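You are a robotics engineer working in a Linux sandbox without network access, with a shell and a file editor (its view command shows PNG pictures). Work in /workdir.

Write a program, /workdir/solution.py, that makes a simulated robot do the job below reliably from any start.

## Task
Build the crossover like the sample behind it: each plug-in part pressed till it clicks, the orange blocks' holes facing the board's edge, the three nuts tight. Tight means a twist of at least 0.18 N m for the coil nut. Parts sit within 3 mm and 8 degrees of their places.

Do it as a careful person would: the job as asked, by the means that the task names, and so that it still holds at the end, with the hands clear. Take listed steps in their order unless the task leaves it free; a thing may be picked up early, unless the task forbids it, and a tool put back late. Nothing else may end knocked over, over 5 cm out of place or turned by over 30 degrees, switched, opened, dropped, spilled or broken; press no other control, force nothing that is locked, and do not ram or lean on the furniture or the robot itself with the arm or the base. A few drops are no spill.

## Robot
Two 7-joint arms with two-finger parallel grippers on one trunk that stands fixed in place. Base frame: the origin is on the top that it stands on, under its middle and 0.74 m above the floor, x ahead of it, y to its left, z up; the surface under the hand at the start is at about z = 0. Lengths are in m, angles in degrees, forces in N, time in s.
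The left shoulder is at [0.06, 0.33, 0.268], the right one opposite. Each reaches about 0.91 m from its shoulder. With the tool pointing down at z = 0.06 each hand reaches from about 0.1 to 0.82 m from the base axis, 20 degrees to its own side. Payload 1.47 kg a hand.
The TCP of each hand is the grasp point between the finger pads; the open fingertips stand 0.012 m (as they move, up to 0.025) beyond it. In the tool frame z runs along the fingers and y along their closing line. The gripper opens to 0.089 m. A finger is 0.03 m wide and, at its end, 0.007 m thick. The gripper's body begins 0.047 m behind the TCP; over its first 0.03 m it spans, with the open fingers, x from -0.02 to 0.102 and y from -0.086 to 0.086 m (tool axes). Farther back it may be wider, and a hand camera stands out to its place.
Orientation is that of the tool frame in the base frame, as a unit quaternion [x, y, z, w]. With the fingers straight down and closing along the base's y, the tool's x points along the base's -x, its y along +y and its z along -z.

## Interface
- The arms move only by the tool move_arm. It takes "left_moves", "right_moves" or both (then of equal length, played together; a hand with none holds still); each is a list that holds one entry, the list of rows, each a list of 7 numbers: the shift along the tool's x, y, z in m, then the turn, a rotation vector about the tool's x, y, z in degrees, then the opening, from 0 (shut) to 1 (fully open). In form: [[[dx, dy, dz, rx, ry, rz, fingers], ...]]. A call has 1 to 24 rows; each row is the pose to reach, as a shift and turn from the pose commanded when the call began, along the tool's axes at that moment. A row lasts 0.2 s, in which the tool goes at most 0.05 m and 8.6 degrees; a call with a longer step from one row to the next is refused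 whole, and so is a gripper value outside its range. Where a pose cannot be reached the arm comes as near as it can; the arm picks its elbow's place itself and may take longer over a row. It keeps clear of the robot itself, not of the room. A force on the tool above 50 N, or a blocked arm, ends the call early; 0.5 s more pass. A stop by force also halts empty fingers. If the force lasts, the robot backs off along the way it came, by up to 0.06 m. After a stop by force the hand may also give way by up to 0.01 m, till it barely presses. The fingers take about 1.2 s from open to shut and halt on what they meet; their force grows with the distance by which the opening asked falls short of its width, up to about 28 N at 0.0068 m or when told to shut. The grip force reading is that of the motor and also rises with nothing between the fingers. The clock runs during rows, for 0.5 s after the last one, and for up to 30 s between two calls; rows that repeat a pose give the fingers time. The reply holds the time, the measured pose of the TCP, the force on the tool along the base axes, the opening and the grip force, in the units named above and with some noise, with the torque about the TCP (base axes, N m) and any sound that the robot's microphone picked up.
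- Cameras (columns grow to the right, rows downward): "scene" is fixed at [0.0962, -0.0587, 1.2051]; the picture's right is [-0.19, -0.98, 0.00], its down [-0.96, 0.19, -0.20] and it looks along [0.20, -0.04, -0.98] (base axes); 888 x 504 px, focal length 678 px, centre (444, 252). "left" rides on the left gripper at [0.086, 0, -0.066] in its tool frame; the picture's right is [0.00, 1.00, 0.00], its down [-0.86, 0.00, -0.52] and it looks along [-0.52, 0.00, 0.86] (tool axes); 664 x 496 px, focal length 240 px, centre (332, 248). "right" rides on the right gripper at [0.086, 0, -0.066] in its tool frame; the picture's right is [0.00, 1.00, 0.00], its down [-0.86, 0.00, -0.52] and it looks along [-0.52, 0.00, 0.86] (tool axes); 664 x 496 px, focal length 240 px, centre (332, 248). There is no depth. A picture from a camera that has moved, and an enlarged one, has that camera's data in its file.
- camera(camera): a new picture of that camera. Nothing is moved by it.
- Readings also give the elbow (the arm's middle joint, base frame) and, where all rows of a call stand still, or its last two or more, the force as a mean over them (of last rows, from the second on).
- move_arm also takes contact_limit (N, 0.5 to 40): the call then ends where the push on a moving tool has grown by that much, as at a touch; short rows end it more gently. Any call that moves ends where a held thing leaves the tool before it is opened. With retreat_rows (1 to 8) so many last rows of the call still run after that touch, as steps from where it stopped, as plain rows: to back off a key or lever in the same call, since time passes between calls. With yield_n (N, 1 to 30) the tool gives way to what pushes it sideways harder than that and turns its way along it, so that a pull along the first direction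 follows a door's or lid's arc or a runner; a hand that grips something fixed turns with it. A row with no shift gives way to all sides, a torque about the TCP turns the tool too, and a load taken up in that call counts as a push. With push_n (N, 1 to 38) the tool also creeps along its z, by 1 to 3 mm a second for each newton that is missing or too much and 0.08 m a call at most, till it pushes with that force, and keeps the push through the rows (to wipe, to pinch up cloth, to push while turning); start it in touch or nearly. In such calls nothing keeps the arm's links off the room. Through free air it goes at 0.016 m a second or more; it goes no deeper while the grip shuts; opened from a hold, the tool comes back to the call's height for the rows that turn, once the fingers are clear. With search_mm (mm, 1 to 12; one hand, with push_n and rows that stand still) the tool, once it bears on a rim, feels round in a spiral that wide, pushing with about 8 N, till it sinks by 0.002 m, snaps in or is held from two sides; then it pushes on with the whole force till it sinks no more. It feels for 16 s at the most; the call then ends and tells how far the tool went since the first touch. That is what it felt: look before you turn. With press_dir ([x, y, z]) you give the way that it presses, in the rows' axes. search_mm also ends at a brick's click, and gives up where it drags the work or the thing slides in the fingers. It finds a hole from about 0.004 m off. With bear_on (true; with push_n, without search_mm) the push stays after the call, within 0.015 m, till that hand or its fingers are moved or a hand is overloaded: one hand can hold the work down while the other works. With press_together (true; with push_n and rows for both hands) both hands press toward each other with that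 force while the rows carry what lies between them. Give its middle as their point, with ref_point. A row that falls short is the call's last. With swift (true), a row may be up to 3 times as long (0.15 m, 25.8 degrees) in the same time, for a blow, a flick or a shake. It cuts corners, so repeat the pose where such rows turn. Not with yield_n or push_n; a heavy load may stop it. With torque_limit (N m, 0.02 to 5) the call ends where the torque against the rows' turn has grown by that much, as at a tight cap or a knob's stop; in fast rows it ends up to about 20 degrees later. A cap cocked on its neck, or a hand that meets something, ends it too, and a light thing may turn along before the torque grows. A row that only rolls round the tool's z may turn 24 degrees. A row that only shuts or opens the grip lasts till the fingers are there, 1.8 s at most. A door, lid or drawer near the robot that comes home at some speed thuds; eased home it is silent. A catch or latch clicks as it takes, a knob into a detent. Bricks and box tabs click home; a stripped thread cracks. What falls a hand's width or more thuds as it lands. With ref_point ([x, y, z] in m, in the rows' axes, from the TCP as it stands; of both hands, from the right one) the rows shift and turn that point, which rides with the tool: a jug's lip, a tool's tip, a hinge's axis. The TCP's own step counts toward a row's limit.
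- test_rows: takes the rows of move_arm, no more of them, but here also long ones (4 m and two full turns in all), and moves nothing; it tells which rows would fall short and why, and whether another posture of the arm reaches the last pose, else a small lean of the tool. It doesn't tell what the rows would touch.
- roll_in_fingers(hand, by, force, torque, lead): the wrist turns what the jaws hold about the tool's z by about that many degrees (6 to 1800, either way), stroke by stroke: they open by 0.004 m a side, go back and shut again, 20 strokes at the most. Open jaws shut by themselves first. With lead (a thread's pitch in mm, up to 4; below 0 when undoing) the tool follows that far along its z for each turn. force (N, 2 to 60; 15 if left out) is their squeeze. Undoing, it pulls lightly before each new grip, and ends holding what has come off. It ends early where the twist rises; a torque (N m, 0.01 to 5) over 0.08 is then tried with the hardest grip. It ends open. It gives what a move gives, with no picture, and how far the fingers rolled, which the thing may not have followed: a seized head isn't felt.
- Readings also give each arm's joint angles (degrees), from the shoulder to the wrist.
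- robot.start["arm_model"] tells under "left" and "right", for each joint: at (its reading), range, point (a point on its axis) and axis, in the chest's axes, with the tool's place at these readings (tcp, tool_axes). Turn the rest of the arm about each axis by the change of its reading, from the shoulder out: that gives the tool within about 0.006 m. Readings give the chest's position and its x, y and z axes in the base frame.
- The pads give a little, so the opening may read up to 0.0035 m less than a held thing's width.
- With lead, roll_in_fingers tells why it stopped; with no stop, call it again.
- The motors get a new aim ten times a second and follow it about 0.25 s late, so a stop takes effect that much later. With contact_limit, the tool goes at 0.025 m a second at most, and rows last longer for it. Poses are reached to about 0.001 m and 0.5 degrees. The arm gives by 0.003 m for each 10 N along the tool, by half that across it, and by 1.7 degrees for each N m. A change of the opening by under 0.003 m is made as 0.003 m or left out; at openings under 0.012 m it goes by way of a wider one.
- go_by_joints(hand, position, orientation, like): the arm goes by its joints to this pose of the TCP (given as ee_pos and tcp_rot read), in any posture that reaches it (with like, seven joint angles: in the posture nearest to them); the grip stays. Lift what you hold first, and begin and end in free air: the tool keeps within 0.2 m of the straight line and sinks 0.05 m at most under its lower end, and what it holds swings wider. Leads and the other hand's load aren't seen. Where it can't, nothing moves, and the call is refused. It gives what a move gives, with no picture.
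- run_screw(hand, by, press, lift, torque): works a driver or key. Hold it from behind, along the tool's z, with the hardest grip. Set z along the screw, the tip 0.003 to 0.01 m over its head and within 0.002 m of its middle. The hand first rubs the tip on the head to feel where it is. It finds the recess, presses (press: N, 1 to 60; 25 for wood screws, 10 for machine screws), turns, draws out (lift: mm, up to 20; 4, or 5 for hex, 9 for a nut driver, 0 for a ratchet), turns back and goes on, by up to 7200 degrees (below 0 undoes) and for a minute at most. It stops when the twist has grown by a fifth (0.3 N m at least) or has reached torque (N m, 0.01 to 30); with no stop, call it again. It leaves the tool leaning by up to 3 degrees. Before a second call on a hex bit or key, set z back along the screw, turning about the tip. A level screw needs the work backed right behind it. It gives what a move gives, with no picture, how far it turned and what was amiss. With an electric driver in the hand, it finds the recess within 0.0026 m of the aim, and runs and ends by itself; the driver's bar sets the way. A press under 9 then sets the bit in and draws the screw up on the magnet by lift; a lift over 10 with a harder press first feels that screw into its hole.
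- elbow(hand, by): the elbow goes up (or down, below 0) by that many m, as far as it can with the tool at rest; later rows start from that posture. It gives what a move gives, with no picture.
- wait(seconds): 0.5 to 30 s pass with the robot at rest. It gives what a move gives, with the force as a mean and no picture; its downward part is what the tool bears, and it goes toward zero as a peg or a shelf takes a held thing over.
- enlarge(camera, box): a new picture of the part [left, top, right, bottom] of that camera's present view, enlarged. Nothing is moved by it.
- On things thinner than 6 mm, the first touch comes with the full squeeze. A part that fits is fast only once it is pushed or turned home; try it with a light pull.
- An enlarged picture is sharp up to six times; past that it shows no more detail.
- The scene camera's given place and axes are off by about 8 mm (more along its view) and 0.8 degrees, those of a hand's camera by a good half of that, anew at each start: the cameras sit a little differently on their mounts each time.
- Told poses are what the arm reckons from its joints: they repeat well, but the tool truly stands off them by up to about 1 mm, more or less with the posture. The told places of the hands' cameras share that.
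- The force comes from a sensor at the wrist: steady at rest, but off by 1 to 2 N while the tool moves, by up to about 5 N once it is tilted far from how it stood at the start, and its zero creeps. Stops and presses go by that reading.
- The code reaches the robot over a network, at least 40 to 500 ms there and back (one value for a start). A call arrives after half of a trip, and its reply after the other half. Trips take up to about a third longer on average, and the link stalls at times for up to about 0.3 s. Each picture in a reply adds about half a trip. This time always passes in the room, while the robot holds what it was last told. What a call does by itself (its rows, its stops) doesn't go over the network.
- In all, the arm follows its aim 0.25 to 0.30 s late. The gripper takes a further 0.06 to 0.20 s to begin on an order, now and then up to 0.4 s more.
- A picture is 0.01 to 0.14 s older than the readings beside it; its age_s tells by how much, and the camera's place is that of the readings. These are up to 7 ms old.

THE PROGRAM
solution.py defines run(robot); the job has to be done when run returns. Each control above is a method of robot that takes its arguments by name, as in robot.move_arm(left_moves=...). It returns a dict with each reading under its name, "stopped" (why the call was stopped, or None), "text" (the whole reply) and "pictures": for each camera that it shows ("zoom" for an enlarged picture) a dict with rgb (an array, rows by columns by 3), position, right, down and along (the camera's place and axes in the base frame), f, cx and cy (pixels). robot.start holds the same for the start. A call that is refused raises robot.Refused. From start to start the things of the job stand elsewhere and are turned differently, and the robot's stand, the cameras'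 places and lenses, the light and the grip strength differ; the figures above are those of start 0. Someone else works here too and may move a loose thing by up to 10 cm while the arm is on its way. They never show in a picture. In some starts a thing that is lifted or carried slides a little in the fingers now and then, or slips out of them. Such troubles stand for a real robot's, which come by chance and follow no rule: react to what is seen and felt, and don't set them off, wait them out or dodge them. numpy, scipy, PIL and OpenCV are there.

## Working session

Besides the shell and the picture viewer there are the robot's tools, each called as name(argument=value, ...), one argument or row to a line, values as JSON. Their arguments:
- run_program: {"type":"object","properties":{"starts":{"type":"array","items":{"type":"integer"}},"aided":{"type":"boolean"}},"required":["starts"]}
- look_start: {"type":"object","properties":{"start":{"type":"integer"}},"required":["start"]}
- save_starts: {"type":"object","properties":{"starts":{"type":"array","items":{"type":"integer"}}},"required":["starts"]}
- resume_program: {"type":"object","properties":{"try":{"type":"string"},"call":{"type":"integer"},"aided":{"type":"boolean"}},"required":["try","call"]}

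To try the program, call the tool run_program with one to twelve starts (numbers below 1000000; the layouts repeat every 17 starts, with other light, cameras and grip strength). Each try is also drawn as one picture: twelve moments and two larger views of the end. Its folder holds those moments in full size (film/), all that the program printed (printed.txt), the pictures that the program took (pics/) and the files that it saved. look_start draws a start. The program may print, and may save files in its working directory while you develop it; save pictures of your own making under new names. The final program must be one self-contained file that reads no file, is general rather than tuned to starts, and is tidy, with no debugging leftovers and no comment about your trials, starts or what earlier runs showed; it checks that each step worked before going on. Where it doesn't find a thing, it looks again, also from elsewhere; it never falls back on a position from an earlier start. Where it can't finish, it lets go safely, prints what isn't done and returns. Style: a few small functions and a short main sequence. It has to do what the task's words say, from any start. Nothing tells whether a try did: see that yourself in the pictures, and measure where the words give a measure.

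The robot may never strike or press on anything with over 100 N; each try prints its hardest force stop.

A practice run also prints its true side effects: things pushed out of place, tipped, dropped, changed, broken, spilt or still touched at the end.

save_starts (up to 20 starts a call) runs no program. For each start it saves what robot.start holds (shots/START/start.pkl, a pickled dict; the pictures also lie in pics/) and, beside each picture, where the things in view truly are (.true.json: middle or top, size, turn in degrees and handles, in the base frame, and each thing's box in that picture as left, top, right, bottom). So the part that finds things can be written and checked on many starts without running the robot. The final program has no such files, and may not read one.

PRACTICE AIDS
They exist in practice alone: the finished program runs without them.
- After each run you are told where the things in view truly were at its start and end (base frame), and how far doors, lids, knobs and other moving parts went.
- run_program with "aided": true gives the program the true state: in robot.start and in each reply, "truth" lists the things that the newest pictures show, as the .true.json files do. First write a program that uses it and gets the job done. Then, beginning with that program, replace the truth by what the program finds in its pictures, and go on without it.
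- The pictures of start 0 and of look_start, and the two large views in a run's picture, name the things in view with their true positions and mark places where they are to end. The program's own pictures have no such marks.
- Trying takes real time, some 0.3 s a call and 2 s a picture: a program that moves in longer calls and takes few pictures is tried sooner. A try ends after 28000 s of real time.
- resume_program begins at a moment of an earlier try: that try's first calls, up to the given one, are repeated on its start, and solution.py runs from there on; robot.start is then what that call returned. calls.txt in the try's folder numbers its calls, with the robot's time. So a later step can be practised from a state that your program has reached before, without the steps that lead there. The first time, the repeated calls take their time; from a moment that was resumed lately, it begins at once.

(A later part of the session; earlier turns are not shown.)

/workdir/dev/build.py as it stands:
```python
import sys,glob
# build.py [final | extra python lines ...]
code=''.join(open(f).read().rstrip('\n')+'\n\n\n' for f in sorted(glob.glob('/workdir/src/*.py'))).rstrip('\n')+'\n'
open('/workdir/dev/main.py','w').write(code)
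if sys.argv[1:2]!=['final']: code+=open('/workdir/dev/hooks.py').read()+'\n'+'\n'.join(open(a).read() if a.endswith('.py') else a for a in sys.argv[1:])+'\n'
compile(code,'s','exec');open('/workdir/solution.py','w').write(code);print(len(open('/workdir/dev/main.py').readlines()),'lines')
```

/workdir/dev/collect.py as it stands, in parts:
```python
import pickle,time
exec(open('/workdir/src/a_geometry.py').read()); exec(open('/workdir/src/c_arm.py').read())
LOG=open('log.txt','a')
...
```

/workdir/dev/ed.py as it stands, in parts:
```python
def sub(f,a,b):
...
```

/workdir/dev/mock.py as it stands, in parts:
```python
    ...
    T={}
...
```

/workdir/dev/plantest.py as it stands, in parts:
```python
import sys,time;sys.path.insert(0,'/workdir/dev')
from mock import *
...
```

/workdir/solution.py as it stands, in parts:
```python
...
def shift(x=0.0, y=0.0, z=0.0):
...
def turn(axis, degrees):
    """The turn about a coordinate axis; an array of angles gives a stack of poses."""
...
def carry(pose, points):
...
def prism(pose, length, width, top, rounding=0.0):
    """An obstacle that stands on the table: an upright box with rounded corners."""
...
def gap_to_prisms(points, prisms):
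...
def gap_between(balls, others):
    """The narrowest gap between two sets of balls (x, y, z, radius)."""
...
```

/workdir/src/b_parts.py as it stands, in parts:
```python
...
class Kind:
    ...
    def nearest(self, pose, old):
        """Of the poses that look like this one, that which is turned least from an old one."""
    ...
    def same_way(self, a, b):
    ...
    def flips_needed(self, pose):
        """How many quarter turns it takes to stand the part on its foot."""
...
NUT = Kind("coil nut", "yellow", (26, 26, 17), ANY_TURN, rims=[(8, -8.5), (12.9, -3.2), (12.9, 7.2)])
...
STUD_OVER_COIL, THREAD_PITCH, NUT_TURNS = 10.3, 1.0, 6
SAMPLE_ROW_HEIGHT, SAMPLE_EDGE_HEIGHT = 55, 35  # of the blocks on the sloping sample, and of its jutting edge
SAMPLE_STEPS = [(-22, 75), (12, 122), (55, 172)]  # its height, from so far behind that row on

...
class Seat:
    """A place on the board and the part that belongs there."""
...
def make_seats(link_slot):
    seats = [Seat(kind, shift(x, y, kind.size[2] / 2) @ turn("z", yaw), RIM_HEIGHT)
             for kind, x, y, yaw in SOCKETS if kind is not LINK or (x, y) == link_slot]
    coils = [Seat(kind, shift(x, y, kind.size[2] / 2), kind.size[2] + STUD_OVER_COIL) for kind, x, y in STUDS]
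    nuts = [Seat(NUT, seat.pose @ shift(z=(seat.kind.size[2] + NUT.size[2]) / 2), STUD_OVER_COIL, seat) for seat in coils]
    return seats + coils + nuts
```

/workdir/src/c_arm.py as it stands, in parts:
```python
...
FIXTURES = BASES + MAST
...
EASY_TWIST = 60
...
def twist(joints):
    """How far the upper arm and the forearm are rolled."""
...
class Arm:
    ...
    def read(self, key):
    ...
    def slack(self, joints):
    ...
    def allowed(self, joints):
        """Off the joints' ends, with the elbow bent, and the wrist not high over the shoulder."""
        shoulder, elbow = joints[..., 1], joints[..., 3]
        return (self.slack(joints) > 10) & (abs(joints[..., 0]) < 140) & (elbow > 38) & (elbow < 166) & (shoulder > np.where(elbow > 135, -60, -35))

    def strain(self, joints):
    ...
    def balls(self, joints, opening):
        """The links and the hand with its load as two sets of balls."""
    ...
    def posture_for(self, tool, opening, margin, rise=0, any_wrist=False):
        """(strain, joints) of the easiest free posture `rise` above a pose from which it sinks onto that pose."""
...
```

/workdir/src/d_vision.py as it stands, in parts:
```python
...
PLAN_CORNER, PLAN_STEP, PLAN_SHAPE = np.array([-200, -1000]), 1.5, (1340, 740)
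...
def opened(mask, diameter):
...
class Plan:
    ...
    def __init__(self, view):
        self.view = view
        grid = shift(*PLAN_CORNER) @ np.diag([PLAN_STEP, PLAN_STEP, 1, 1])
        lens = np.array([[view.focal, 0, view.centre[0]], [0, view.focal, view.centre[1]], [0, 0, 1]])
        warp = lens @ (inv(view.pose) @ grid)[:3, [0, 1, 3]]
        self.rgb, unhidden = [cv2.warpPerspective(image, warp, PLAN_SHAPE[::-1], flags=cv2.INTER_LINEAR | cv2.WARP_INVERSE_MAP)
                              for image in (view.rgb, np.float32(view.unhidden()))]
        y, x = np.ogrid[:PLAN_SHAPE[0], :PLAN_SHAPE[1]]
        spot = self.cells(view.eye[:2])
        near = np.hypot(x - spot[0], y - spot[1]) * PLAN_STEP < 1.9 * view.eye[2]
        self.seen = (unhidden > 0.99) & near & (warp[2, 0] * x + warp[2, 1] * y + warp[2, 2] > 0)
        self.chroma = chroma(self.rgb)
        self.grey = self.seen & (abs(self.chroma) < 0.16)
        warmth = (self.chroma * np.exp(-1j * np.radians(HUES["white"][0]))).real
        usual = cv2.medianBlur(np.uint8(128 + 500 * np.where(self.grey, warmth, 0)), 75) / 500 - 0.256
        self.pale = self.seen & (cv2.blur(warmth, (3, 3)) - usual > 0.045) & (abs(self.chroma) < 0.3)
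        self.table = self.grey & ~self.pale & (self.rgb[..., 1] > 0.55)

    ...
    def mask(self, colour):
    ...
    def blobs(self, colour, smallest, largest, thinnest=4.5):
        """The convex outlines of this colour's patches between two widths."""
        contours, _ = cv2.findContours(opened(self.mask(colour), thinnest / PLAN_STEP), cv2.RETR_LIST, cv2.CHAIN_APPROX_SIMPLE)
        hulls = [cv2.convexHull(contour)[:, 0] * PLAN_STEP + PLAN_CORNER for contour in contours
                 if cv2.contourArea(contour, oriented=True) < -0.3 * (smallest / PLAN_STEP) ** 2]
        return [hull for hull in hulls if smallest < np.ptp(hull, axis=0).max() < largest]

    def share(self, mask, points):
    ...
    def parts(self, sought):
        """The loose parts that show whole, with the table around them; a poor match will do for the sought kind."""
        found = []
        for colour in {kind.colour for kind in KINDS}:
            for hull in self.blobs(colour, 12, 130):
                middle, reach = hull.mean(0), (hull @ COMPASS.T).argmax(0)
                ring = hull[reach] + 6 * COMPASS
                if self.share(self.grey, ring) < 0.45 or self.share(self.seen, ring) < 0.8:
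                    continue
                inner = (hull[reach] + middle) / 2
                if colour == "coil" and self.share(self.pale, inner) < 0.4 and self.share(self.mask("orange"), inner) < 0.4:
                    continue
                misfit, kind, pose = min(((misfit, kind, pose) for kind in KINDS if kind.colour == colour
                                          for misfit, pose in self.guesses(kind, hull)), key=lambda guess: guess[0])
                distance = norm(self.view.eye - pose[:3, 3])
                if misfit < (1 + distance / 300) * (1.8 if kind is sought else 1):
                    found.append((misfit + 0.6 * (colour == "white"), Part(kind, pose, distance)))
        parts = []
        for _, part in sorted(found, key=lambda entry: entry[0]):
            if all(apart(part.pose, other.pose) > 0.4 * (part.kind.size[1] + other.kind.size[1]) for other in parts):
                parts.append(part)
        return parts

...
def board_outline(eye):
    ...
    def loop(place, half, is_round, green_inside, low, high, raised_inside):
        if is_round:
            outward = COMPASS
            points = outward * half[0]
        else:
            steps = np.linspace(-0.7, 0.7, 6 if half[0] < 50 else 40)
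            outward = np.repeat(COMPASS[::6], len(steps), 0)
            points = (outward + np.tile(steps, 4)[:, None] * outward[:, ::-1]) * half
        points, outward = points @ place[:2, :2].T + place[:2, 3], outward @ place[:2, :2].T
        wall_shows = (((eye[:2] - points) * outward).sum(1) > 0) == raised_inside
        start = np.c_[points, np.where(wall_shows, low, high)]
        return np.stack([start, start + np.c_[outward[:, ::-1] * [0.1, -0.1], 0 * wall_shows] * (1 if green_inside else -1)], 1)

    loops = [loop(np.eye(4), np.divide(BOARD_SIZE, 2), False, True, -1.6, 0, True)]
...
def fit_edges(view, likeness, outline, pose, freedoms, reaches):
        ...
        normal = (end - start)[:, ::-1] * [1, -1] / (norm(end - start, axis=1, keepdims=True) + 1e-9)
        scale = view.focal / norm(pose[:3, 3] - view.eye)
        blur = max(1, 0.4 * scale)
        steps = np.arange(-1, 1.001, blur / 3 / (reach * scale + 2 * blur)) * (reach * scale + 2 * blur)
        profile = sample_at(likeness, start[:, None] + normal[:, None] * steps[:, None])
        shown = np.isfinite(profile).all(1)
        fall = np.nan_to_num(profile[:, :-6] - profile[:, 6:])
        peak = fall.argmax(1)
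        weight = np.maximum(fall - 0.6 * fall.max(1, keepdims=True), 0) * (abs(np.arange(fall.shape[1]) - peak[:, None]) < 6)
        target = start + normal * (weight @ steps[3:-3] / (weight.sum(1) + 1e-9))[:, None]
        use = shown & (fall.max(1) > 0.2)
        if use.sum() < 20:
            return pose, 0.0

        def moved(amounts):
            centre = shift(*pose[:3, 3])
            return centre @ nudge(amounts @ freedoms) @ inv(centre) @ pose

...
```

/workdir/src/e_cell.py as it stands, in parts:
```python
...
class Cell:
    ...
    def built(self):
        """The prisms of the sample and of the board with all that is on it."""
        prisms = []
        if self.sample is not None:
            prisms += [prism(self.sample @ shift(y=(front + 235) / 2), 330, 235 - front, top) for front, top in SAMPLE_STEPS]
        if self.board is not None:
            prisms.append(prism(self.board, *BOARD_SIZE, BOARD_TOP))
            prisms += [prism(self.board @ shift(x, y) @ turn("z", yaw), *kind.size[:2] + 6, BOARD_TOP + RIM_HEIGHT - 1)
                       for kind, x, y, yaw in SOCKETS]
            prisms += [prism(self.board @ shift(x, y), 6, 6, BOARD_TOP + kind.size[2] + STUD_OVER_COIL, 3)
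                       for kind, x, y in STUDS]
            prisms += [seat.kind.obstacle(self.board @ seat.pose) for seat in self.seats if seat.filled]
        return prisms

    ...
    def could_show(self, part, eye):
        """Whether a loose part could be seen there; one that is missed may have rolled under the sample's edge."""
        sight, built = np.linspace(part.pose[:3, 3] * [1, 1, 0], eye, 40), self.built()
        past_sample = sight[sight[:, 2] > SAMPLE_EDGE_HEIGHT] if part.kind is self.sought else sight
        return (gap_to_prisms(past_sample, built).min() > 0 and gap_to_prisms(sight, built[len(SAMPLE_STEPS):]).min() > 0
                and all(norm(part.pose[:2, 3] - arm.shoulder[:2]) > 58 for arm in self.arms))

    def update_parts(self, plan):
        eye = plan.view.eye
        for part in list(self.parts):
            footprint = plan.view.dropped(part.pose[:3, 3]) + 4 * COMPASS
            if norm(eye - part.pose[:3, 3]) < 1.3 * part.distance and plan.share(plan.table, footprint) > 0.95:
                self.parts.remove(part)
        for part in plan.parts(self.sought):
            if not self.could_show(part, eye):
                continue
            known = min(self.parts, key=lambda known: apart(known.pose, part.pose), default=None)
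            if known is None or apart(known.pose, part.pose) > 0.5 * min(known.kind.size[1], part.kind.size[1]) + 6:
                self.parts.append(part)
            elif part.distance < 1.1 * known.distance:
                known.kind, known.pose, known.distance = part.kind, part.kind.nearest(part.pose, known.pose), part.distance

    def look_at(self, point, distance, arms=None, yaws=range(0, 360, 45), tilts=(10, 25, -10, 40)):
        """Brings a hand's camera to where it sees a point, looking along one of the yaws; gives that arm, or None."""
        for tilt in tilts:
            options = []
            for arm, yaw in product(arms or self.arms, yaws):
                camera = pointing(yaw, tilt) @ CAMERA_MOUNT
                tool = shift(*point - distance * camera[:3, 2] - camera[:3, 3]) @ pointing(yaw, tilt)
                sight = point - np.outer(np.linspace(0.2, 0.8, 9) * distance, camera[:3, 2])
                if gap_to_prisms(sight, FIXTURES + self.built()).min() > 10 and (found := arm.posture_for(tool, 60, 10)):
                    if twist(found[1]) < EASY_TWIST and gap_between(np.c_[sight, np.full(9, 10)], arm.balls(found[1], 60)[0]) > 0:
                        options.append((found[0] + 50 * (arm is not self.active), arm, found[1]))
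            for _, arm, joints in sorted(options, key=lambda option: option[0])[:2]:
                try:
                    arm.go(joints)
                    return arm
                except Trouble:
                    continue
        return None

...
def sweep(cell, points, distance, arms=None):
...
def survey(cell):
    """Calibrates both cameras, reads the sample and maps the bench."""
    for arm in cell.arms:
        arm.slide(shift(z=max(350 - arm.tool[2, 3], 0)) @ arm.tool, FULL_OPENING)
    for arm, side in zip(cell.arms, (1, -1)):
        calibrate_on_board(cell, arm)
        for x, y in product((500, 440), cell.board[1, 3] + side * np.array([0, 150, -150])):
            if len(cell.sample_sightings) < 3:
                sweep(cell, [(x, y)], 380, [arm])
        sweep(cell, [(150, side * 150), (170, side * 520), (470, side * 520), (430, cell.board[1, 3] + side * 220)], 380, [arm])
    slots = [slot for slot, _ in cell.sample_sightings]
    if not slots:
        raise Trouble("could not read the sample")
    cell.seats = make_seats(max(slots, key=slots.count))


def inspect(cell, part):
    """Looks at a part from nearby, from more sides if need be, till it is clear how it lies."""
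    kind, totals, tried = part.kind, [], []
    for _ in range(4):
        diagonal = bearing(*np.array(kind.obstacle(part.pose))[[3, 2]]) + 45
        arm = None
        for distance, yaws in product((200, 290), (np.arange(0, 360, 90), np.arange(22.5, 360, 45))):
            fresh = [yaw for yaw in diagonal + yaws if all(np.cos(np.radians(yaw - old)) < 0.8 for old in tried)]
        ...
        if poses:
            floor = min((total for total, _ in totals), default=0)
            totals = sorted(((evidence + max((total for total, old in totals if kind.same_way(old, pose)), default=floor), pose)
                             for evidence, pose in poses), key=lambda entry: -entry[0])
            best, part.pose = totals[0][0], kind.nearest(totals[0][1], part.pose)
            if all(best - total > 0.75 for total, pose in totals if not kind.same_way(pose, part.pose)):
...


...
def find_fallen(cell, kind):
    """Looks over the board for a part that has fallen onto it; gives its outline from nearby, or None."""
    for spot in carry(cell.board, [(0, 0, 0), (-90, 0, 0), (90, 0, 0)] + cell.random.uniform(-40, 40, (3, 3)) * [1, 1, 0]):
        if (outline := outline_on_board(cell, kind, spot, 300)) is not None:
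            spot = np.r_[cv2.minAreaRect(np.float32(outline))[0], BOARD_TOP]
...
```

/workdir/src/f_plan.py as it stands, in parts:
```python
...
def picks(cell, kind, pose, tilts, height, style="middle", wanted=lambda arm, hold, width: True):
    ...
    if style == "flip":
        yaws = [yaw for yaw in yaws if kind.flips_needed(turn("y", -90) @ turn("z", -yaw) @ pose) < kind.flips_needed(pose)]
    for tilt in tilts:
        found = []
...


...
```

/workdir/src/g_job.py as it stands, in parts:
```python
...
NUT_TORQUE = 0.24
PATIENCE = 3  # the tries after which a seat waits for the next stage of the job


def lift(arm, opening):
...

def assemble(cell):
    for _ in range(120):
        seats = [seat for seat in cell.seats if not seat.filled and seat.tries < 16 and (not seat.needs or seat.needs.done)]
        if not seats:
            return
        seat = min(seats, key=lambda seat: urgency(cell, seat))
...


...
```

View /workdir/start0/pics/000_scene.png

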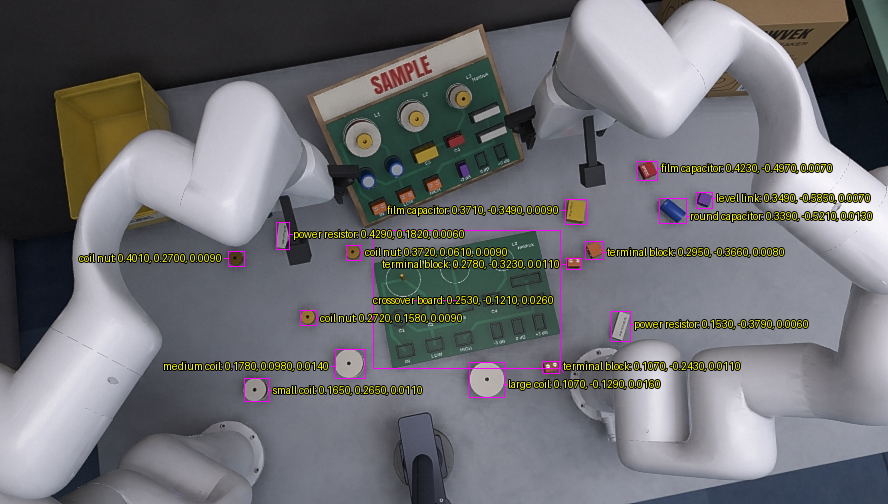

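```bash
cd /workdir; cp -r src bak/src037; cd dev; cat > /tmp/tidy.py <<'E'
import sys; sys.path.insert(0,'/workdir/dev')
from ed import sub
sub('b_parts.py', '''    nuts = [Seat(NUT, seat.pose @ shift(z=(seat.kind.size[2] + NUT.size[2]) / 2), STUD_OVER_COIL, seat) for seat in coils]
''', '''    nuts = [Seat(NUT, seat.pose @ shift(z=(seat.kind.size[2] + NUT.size[2]) / 2), STUD_OVER_COIL, seat)
            for seat in coils]
''')
sub('c_arm.py', '''        return (self.slack(joints) > 10) & (abs(joints[..., 0]) < 140) & (elbow > 38) & (elbow < 166) & (shoulder > np.where(elbow > 135, -60, -35))
''', '''        return ((self.slack(joints) > 10) & (abs(joints[..., 0]) < 140) & (elbow > 38) & (elbow < 166)
                & (shoulder > np.where(elbow > 135, -60, -35)))
''')
sub('d_vision.py', '''        self.rgb, unhidden = [cv2.warpPerspective(image, warp, PLAN_SHAPE[::-1], flags=cv2.INTER_LINEAR | cv2.WARP_INVERSE_MAP)
''', '''        flags = cv2.INTER_LINEAR | cv2.WARP_INVERSE_MAP
        self.rgb, unhidden = [cv2.warpPerspective(image, warp, PLAN_SHAPE[::-1], flags=flags)
''')
sub('d_vision.py', '''        contours, _ = cv2.findContours(opened(self.mask(colour), thinnest / PLAN_STEP), cv2.RETR_LIST, cv2.CHAIN_APPROX_SIMPLE)
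''', '''        mask = opened(self.mask(colour), thinnest / PLAN_STEP)
        contours, _ = cv2.findContours(mask, cv2.RETR_LIST, cv2.CHAIN_APPROX_SIMPLE)
''')
sub('d_vision.py', '''                if colour == "coil" and self.share(self.pale, inner) < 0.4 and self.share(self.mask("orange"), inner) < 0.4:
''', '''                if colour == "coil" and all(self.share(self.mask(face), inner) < 0.4 for face in ("white", "orange")):
''')
sub('d_vision.py', '''        return np.stack([start, start + np.c_[outward[:, ::-1] * [0.1, -0.1], 0 * wall_shows] * (1 if green_inside else -1)], 1)
''', '''        along = np.c_[outward[:, ::-1] * [0.1, -0.1], 0 * wall_shows]
        return np.stack([start, start + along * (1 if green_inside else -1)], 1)
''')
sub('d_vision.py', '''        weight = np.maximum(fall - 0.6 * fall.max(1, keepdims=True), 0) * (abs(np.arange(fall.shape[1]) - peak[:, None]) < 6)
''', '''        near_peak = abs(np.arange(fall.shape[1]) - peak[:, None]) < 6
        weight = np.maximum(fall - 0.6 * fall.max(1, keepdims=True), 0) * near_peak
''')
sub('e_cell.py', '''            prisms += [prism(self.sample @ shift(y=(front + 235) / 2), 330, 235 - front, top) for front, top in SAMPLE_STEPS]
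''', '''            prisms += [prism(self.sample @ shift(y=(front + SAMPLE_BACK) / 2), SAMPLE_WIDTH, SAMPLE_BACK - front, top)
                       for front, top in SAMPLE_STEPS]
''')
sub('b_parts.py', '''SAMPLE_STEPS = [''', '''SAMPLE_WIDTH, SAMPLE_BACK = 330, 235
SAMPLE_STEPS = [''')
sub('e_cell.py', '''        return (gap_to_prisms(past_sample, built).min() > 0 and gap_to_prisms(sight, built[len(SAMPLE_STEPS):]).min() > 0
''', '''        return (gap_to_prisms(past_sample, built).min() > 0
                and gap_to_prisms(sight, built[len(SAMPLE_STEPS):]).min() > 0
''')
sub('e_cell.py', '''                known.kind, known.pose, known.distance = part.kind, part.kind.nearest(part.pose, known.pose), part.distance
''', '''                known.kind, known.distance = part.kind, part.distance
                known.pose = part.kind.nearest(part.pose, known.pose)
''')
sub('e_cell.py', '''                if gap_to_prisms(sight, FIXTURES + self.built()).min() > 10 and (found := arm.posture_for(tool, 60, 10)):
                    if twist(found[1]) < EASY_TWIST and gap_between(np.c_[sight, np.full(9, 10)], arm.balls(found[1], 60)[0]) > 0:
                        options.append((found[0] + 50 * (arm is not self.active), arm, found[1]))
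''', '''                found = gap_to_prisms(sight, FIXTURES + self.built()).min() > 10 and arm.posture_for(tool, 60, 10)
                if found and twist(found[1]) < EASY_TWIST:
                    strain, joints = found
                    if gap_between(np.c_[sight, np.full(9, 10)], arm.balls(joints, 60)[0]) > 0:
                        options.append((strain + 50 * (arm is not self.active), arm, joints))
''')
sub('e_cell.py', '''        sweep(cell, [(150, side * 150), (170, side * 520), (470, side * 520), (430, cell.board[1, 3] + side * 220)], 380, [arm])
''', '''        beside_sample = 430, cell.board[1, 3] + side * 220
        sweep(cell, [(150, side * 150), (170, side * 520), (470, side * 520), beside_sample], 380, [arm])
''')
sub('e_cell.py', '''            floor = min((total for total, _ in totals), default=0)
            totals = sorted(((evidence + max((total for total, old in totals if kind.same_way(old, pose)), default=floor), pose)
                             for evidence, pose in poses), key=lambda entry: -entry[0])
''', '''            totals = add_evidence(kind, totals, poses)
''')
sub('e_cell.py', '''def inspect(cell, part):
''', '''def add_evidence(kind, totals, poses):
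    """Adds a new picture's (evidence, pose) pairs to the totals so far; the likeliest pose comes first."""
    floor = min((total for total, _ in totals), default=0)
    sums = [(evidence + max((total for total, old in totals if kind.same_way(old, pose)), default=floor), pose)
            for evidence, pose in poses]
    return sorted(sums, key=lambda entry: -entry[0])


def inspect(cell, part):
''')
sub('e_cell.py', '''    for spot in carry(cell.board, [(0, 0, 0), (-90, 0, 0), (90, 0, 0)] + cell.random.uniform(-40, 40, (3, 3)) * [1, 1, 0]):
''', '''    scatter = cell.random.uniform(-40, 40, (3, 3)) * [1, 1, 0]
    for spot in carry(cell.board, [(0, 0, 0), (-90, 0, 0), (90, 0, 0)] + scatter):
''')
sub('f_plan.py', '''        yaws = [yaw for yaw in yaws if kind.flips_needed(turn("y", -90) @ turn("z", -yaw) @ pose) < kind.flips_needed(pose)]
''', '''        flips = kind.flips_needed(pose)
        yaws = [yaw for yaw in yaws if kind.flips_needed(turn("y", -90) @ turn("z", -yaw) @ pose) < flips]
''')
sub('g_job.py', '''        seats = [seat for seat in cell.seats if not seat.filled and seat.tries < 16 and (not seat.needs or seat.needs.done)]
''', '''        seats = [seat for seat in cell.seats
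                 if not seat.filled and seat.tries < MOST_TRIES and (not seat.needs or seat.needs.done)]
''')
sub('g_job.py', '''PATIENCE = 3  # the tries after which a seat waits for the next stage of the job
''', '''PATIENCE = 3  # the tries after which a seat waits for the next stage of the job
MOST_TRIES, MOST_STEPS = 16, 120
''')
sub('g_job.py', '''def assemble(cell):
    for _ in range(120):
''', '''def assemble(cell):
    """Fills the seats: plug-in parts first, then the coils, then their nuts."""
    for _ in range(MOST_STEPS):
''')
E
python /tmp/tidy.py; cd ..; python dev/build.py final; awk 'length>120{print FILENAME": "FNR": "length}' src/*.py; python -m pyflakes solution.py 2>&1 | head; python - <<'E'
import ast,re
src=open('/workdir/solution.py').read()
t=ast.parse(src)
names=[]
for n in ast.walk(t):
    if isinstance(n,(ast.FunctionDef,ast.ClassDef)): names.append(n.name)
for n in t.body:
    if isinstance(n,ast.Assign):
        for x in ast.walk(n.targets[0]):
            if isinstance(x,ast.Name): names.append(x.id)
for n in set(names):
    if len(re.findall(r'\b'+n+r'\b',src))<2: print('unused',n)
E
cat dev/plantest.py | head -30
```

```text
1639 lines
python3.13: No module named pyflakes
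unused __post_init__
import sys,time;sys.path.insert(0,'/workdir/dev')
from mock import *
exec(open('/workdir/dev/main.py').read());np.set_printoptions(precision=0,suppress=True,linewidth=200)
def world(k):
    m=Mock(k);c=Cell(m)
    for a in c.arms:
        t=a.frames(PARKED)[7];m.go_by_joints(a.name,t[:3,3]/1e3,Rot.from_matrix(t[:3,:3]).as_quat(),PARKED*a.signs)
    c.reading=m.r;c.active=c.arms[1]
    for t in truth(k):
        p=np.array(t['centre'])*1e3;s=np.array(t['size'])*1e3
        if 'board' in t['name']: c.board=shift(*p[:2],BOARD_TOP)@turn('z',t['yaw']);continue
        kind=min(KINDS,key=lambda K:norm(np.sort(K.size)-np.sort(s)))
        if 'sample' in t['name']: continue
        c.parts.append(Part(kind,kind.resting(*p[:2],turn('z',t['yaw'])@turn('x',t['tilt']))))
    x=max(c.board[0,3]+190,430);near=[p.pose[0,3]+30 for p in c.parts if abs(p.pose[1,3]-c.board[1,3])<180];x=max([x]+near)
    c.sample=shift(x+25,c.board[1,3])@turn('z',-90);c.seats=make_seats(LINK_SLOTS[0])
    c.seen[:]=True;c.floor[:]=(c.grid[...,0]<560)|(abs(c.grid[...,1]-c.board[1,3])<600);c.floor&=(c.grid[...,0]>-100)&(c.grid[...,0]<760)
    c.update_map();return m,c
def settle(m,c,a,q):
    t=a.frames(q)[7];c.reading=m.go_by_joints(a.name,t[:3,3]/1e3,Rot.from_matrix(t[:3,:3]).as_quat(),q*a.signs)
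if __name__=='__main__':
  for k in map(int,sys.argv[1:] or range(17)):
    m,c=world(k);out=[];T=0;n=0;fl=0;tmax=0
    for seat in sorted(c.seats,key=lambda s:2 if s.kind is NUT else s.kind in COILS):
        ps=[p for p in c.parts if p.kind is seat.kind]
        if not ps: ps=[Part(seat.kind,seat.kind.resting(*next(open_spots(c,np.zeros(3),np.array([400,-300,0])))[:2],np.eye(4)))];c.parts+=ps
        p=ps[0];c.taken=p;c.update_obstacles();p0=p.pose[:2,3].copy()
        try:
            for i in range(8):
                t=time.time();tr=next_transfer(c,p,seat);tmax=max(tmax,time.time()-t);T+=time.time()-t;n+=1;fl+=tr is not None and int(twist(tr.pick.joints)>60)+int(twist(tr.joints)>60)
```

```bash
cd /workdir; cp -r src bak/src038; cp solution.py bak/final038.py
timeout 500 python dev/plantest.py 0 5 12 2>&1 | tail -8
```

```text
0 n 31 flipped 0 t 23 max 1.4 ('DRAG', 'terminal ', array([ 107., -243.]), '4.6s', ('left', array([-56.,  32.,   0.]))) ('DRAG', 'terminal ', array([  82., -228.]), '0.0s', ('right', array([46., 46.,  0.])))
5 n 25 flipped 0 t 21 max 2.3
12 n 34 flipped 0 t 23 max 1.6 ('DRAG', 'red film ', array([  62., -248.]), '0.2s', ('right', array([46., 46.,  0.]))) ('DRAG', 'red film ', array([  83., -227.]), '0.1s', ('right', array([46., 46.,  0.])))
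```

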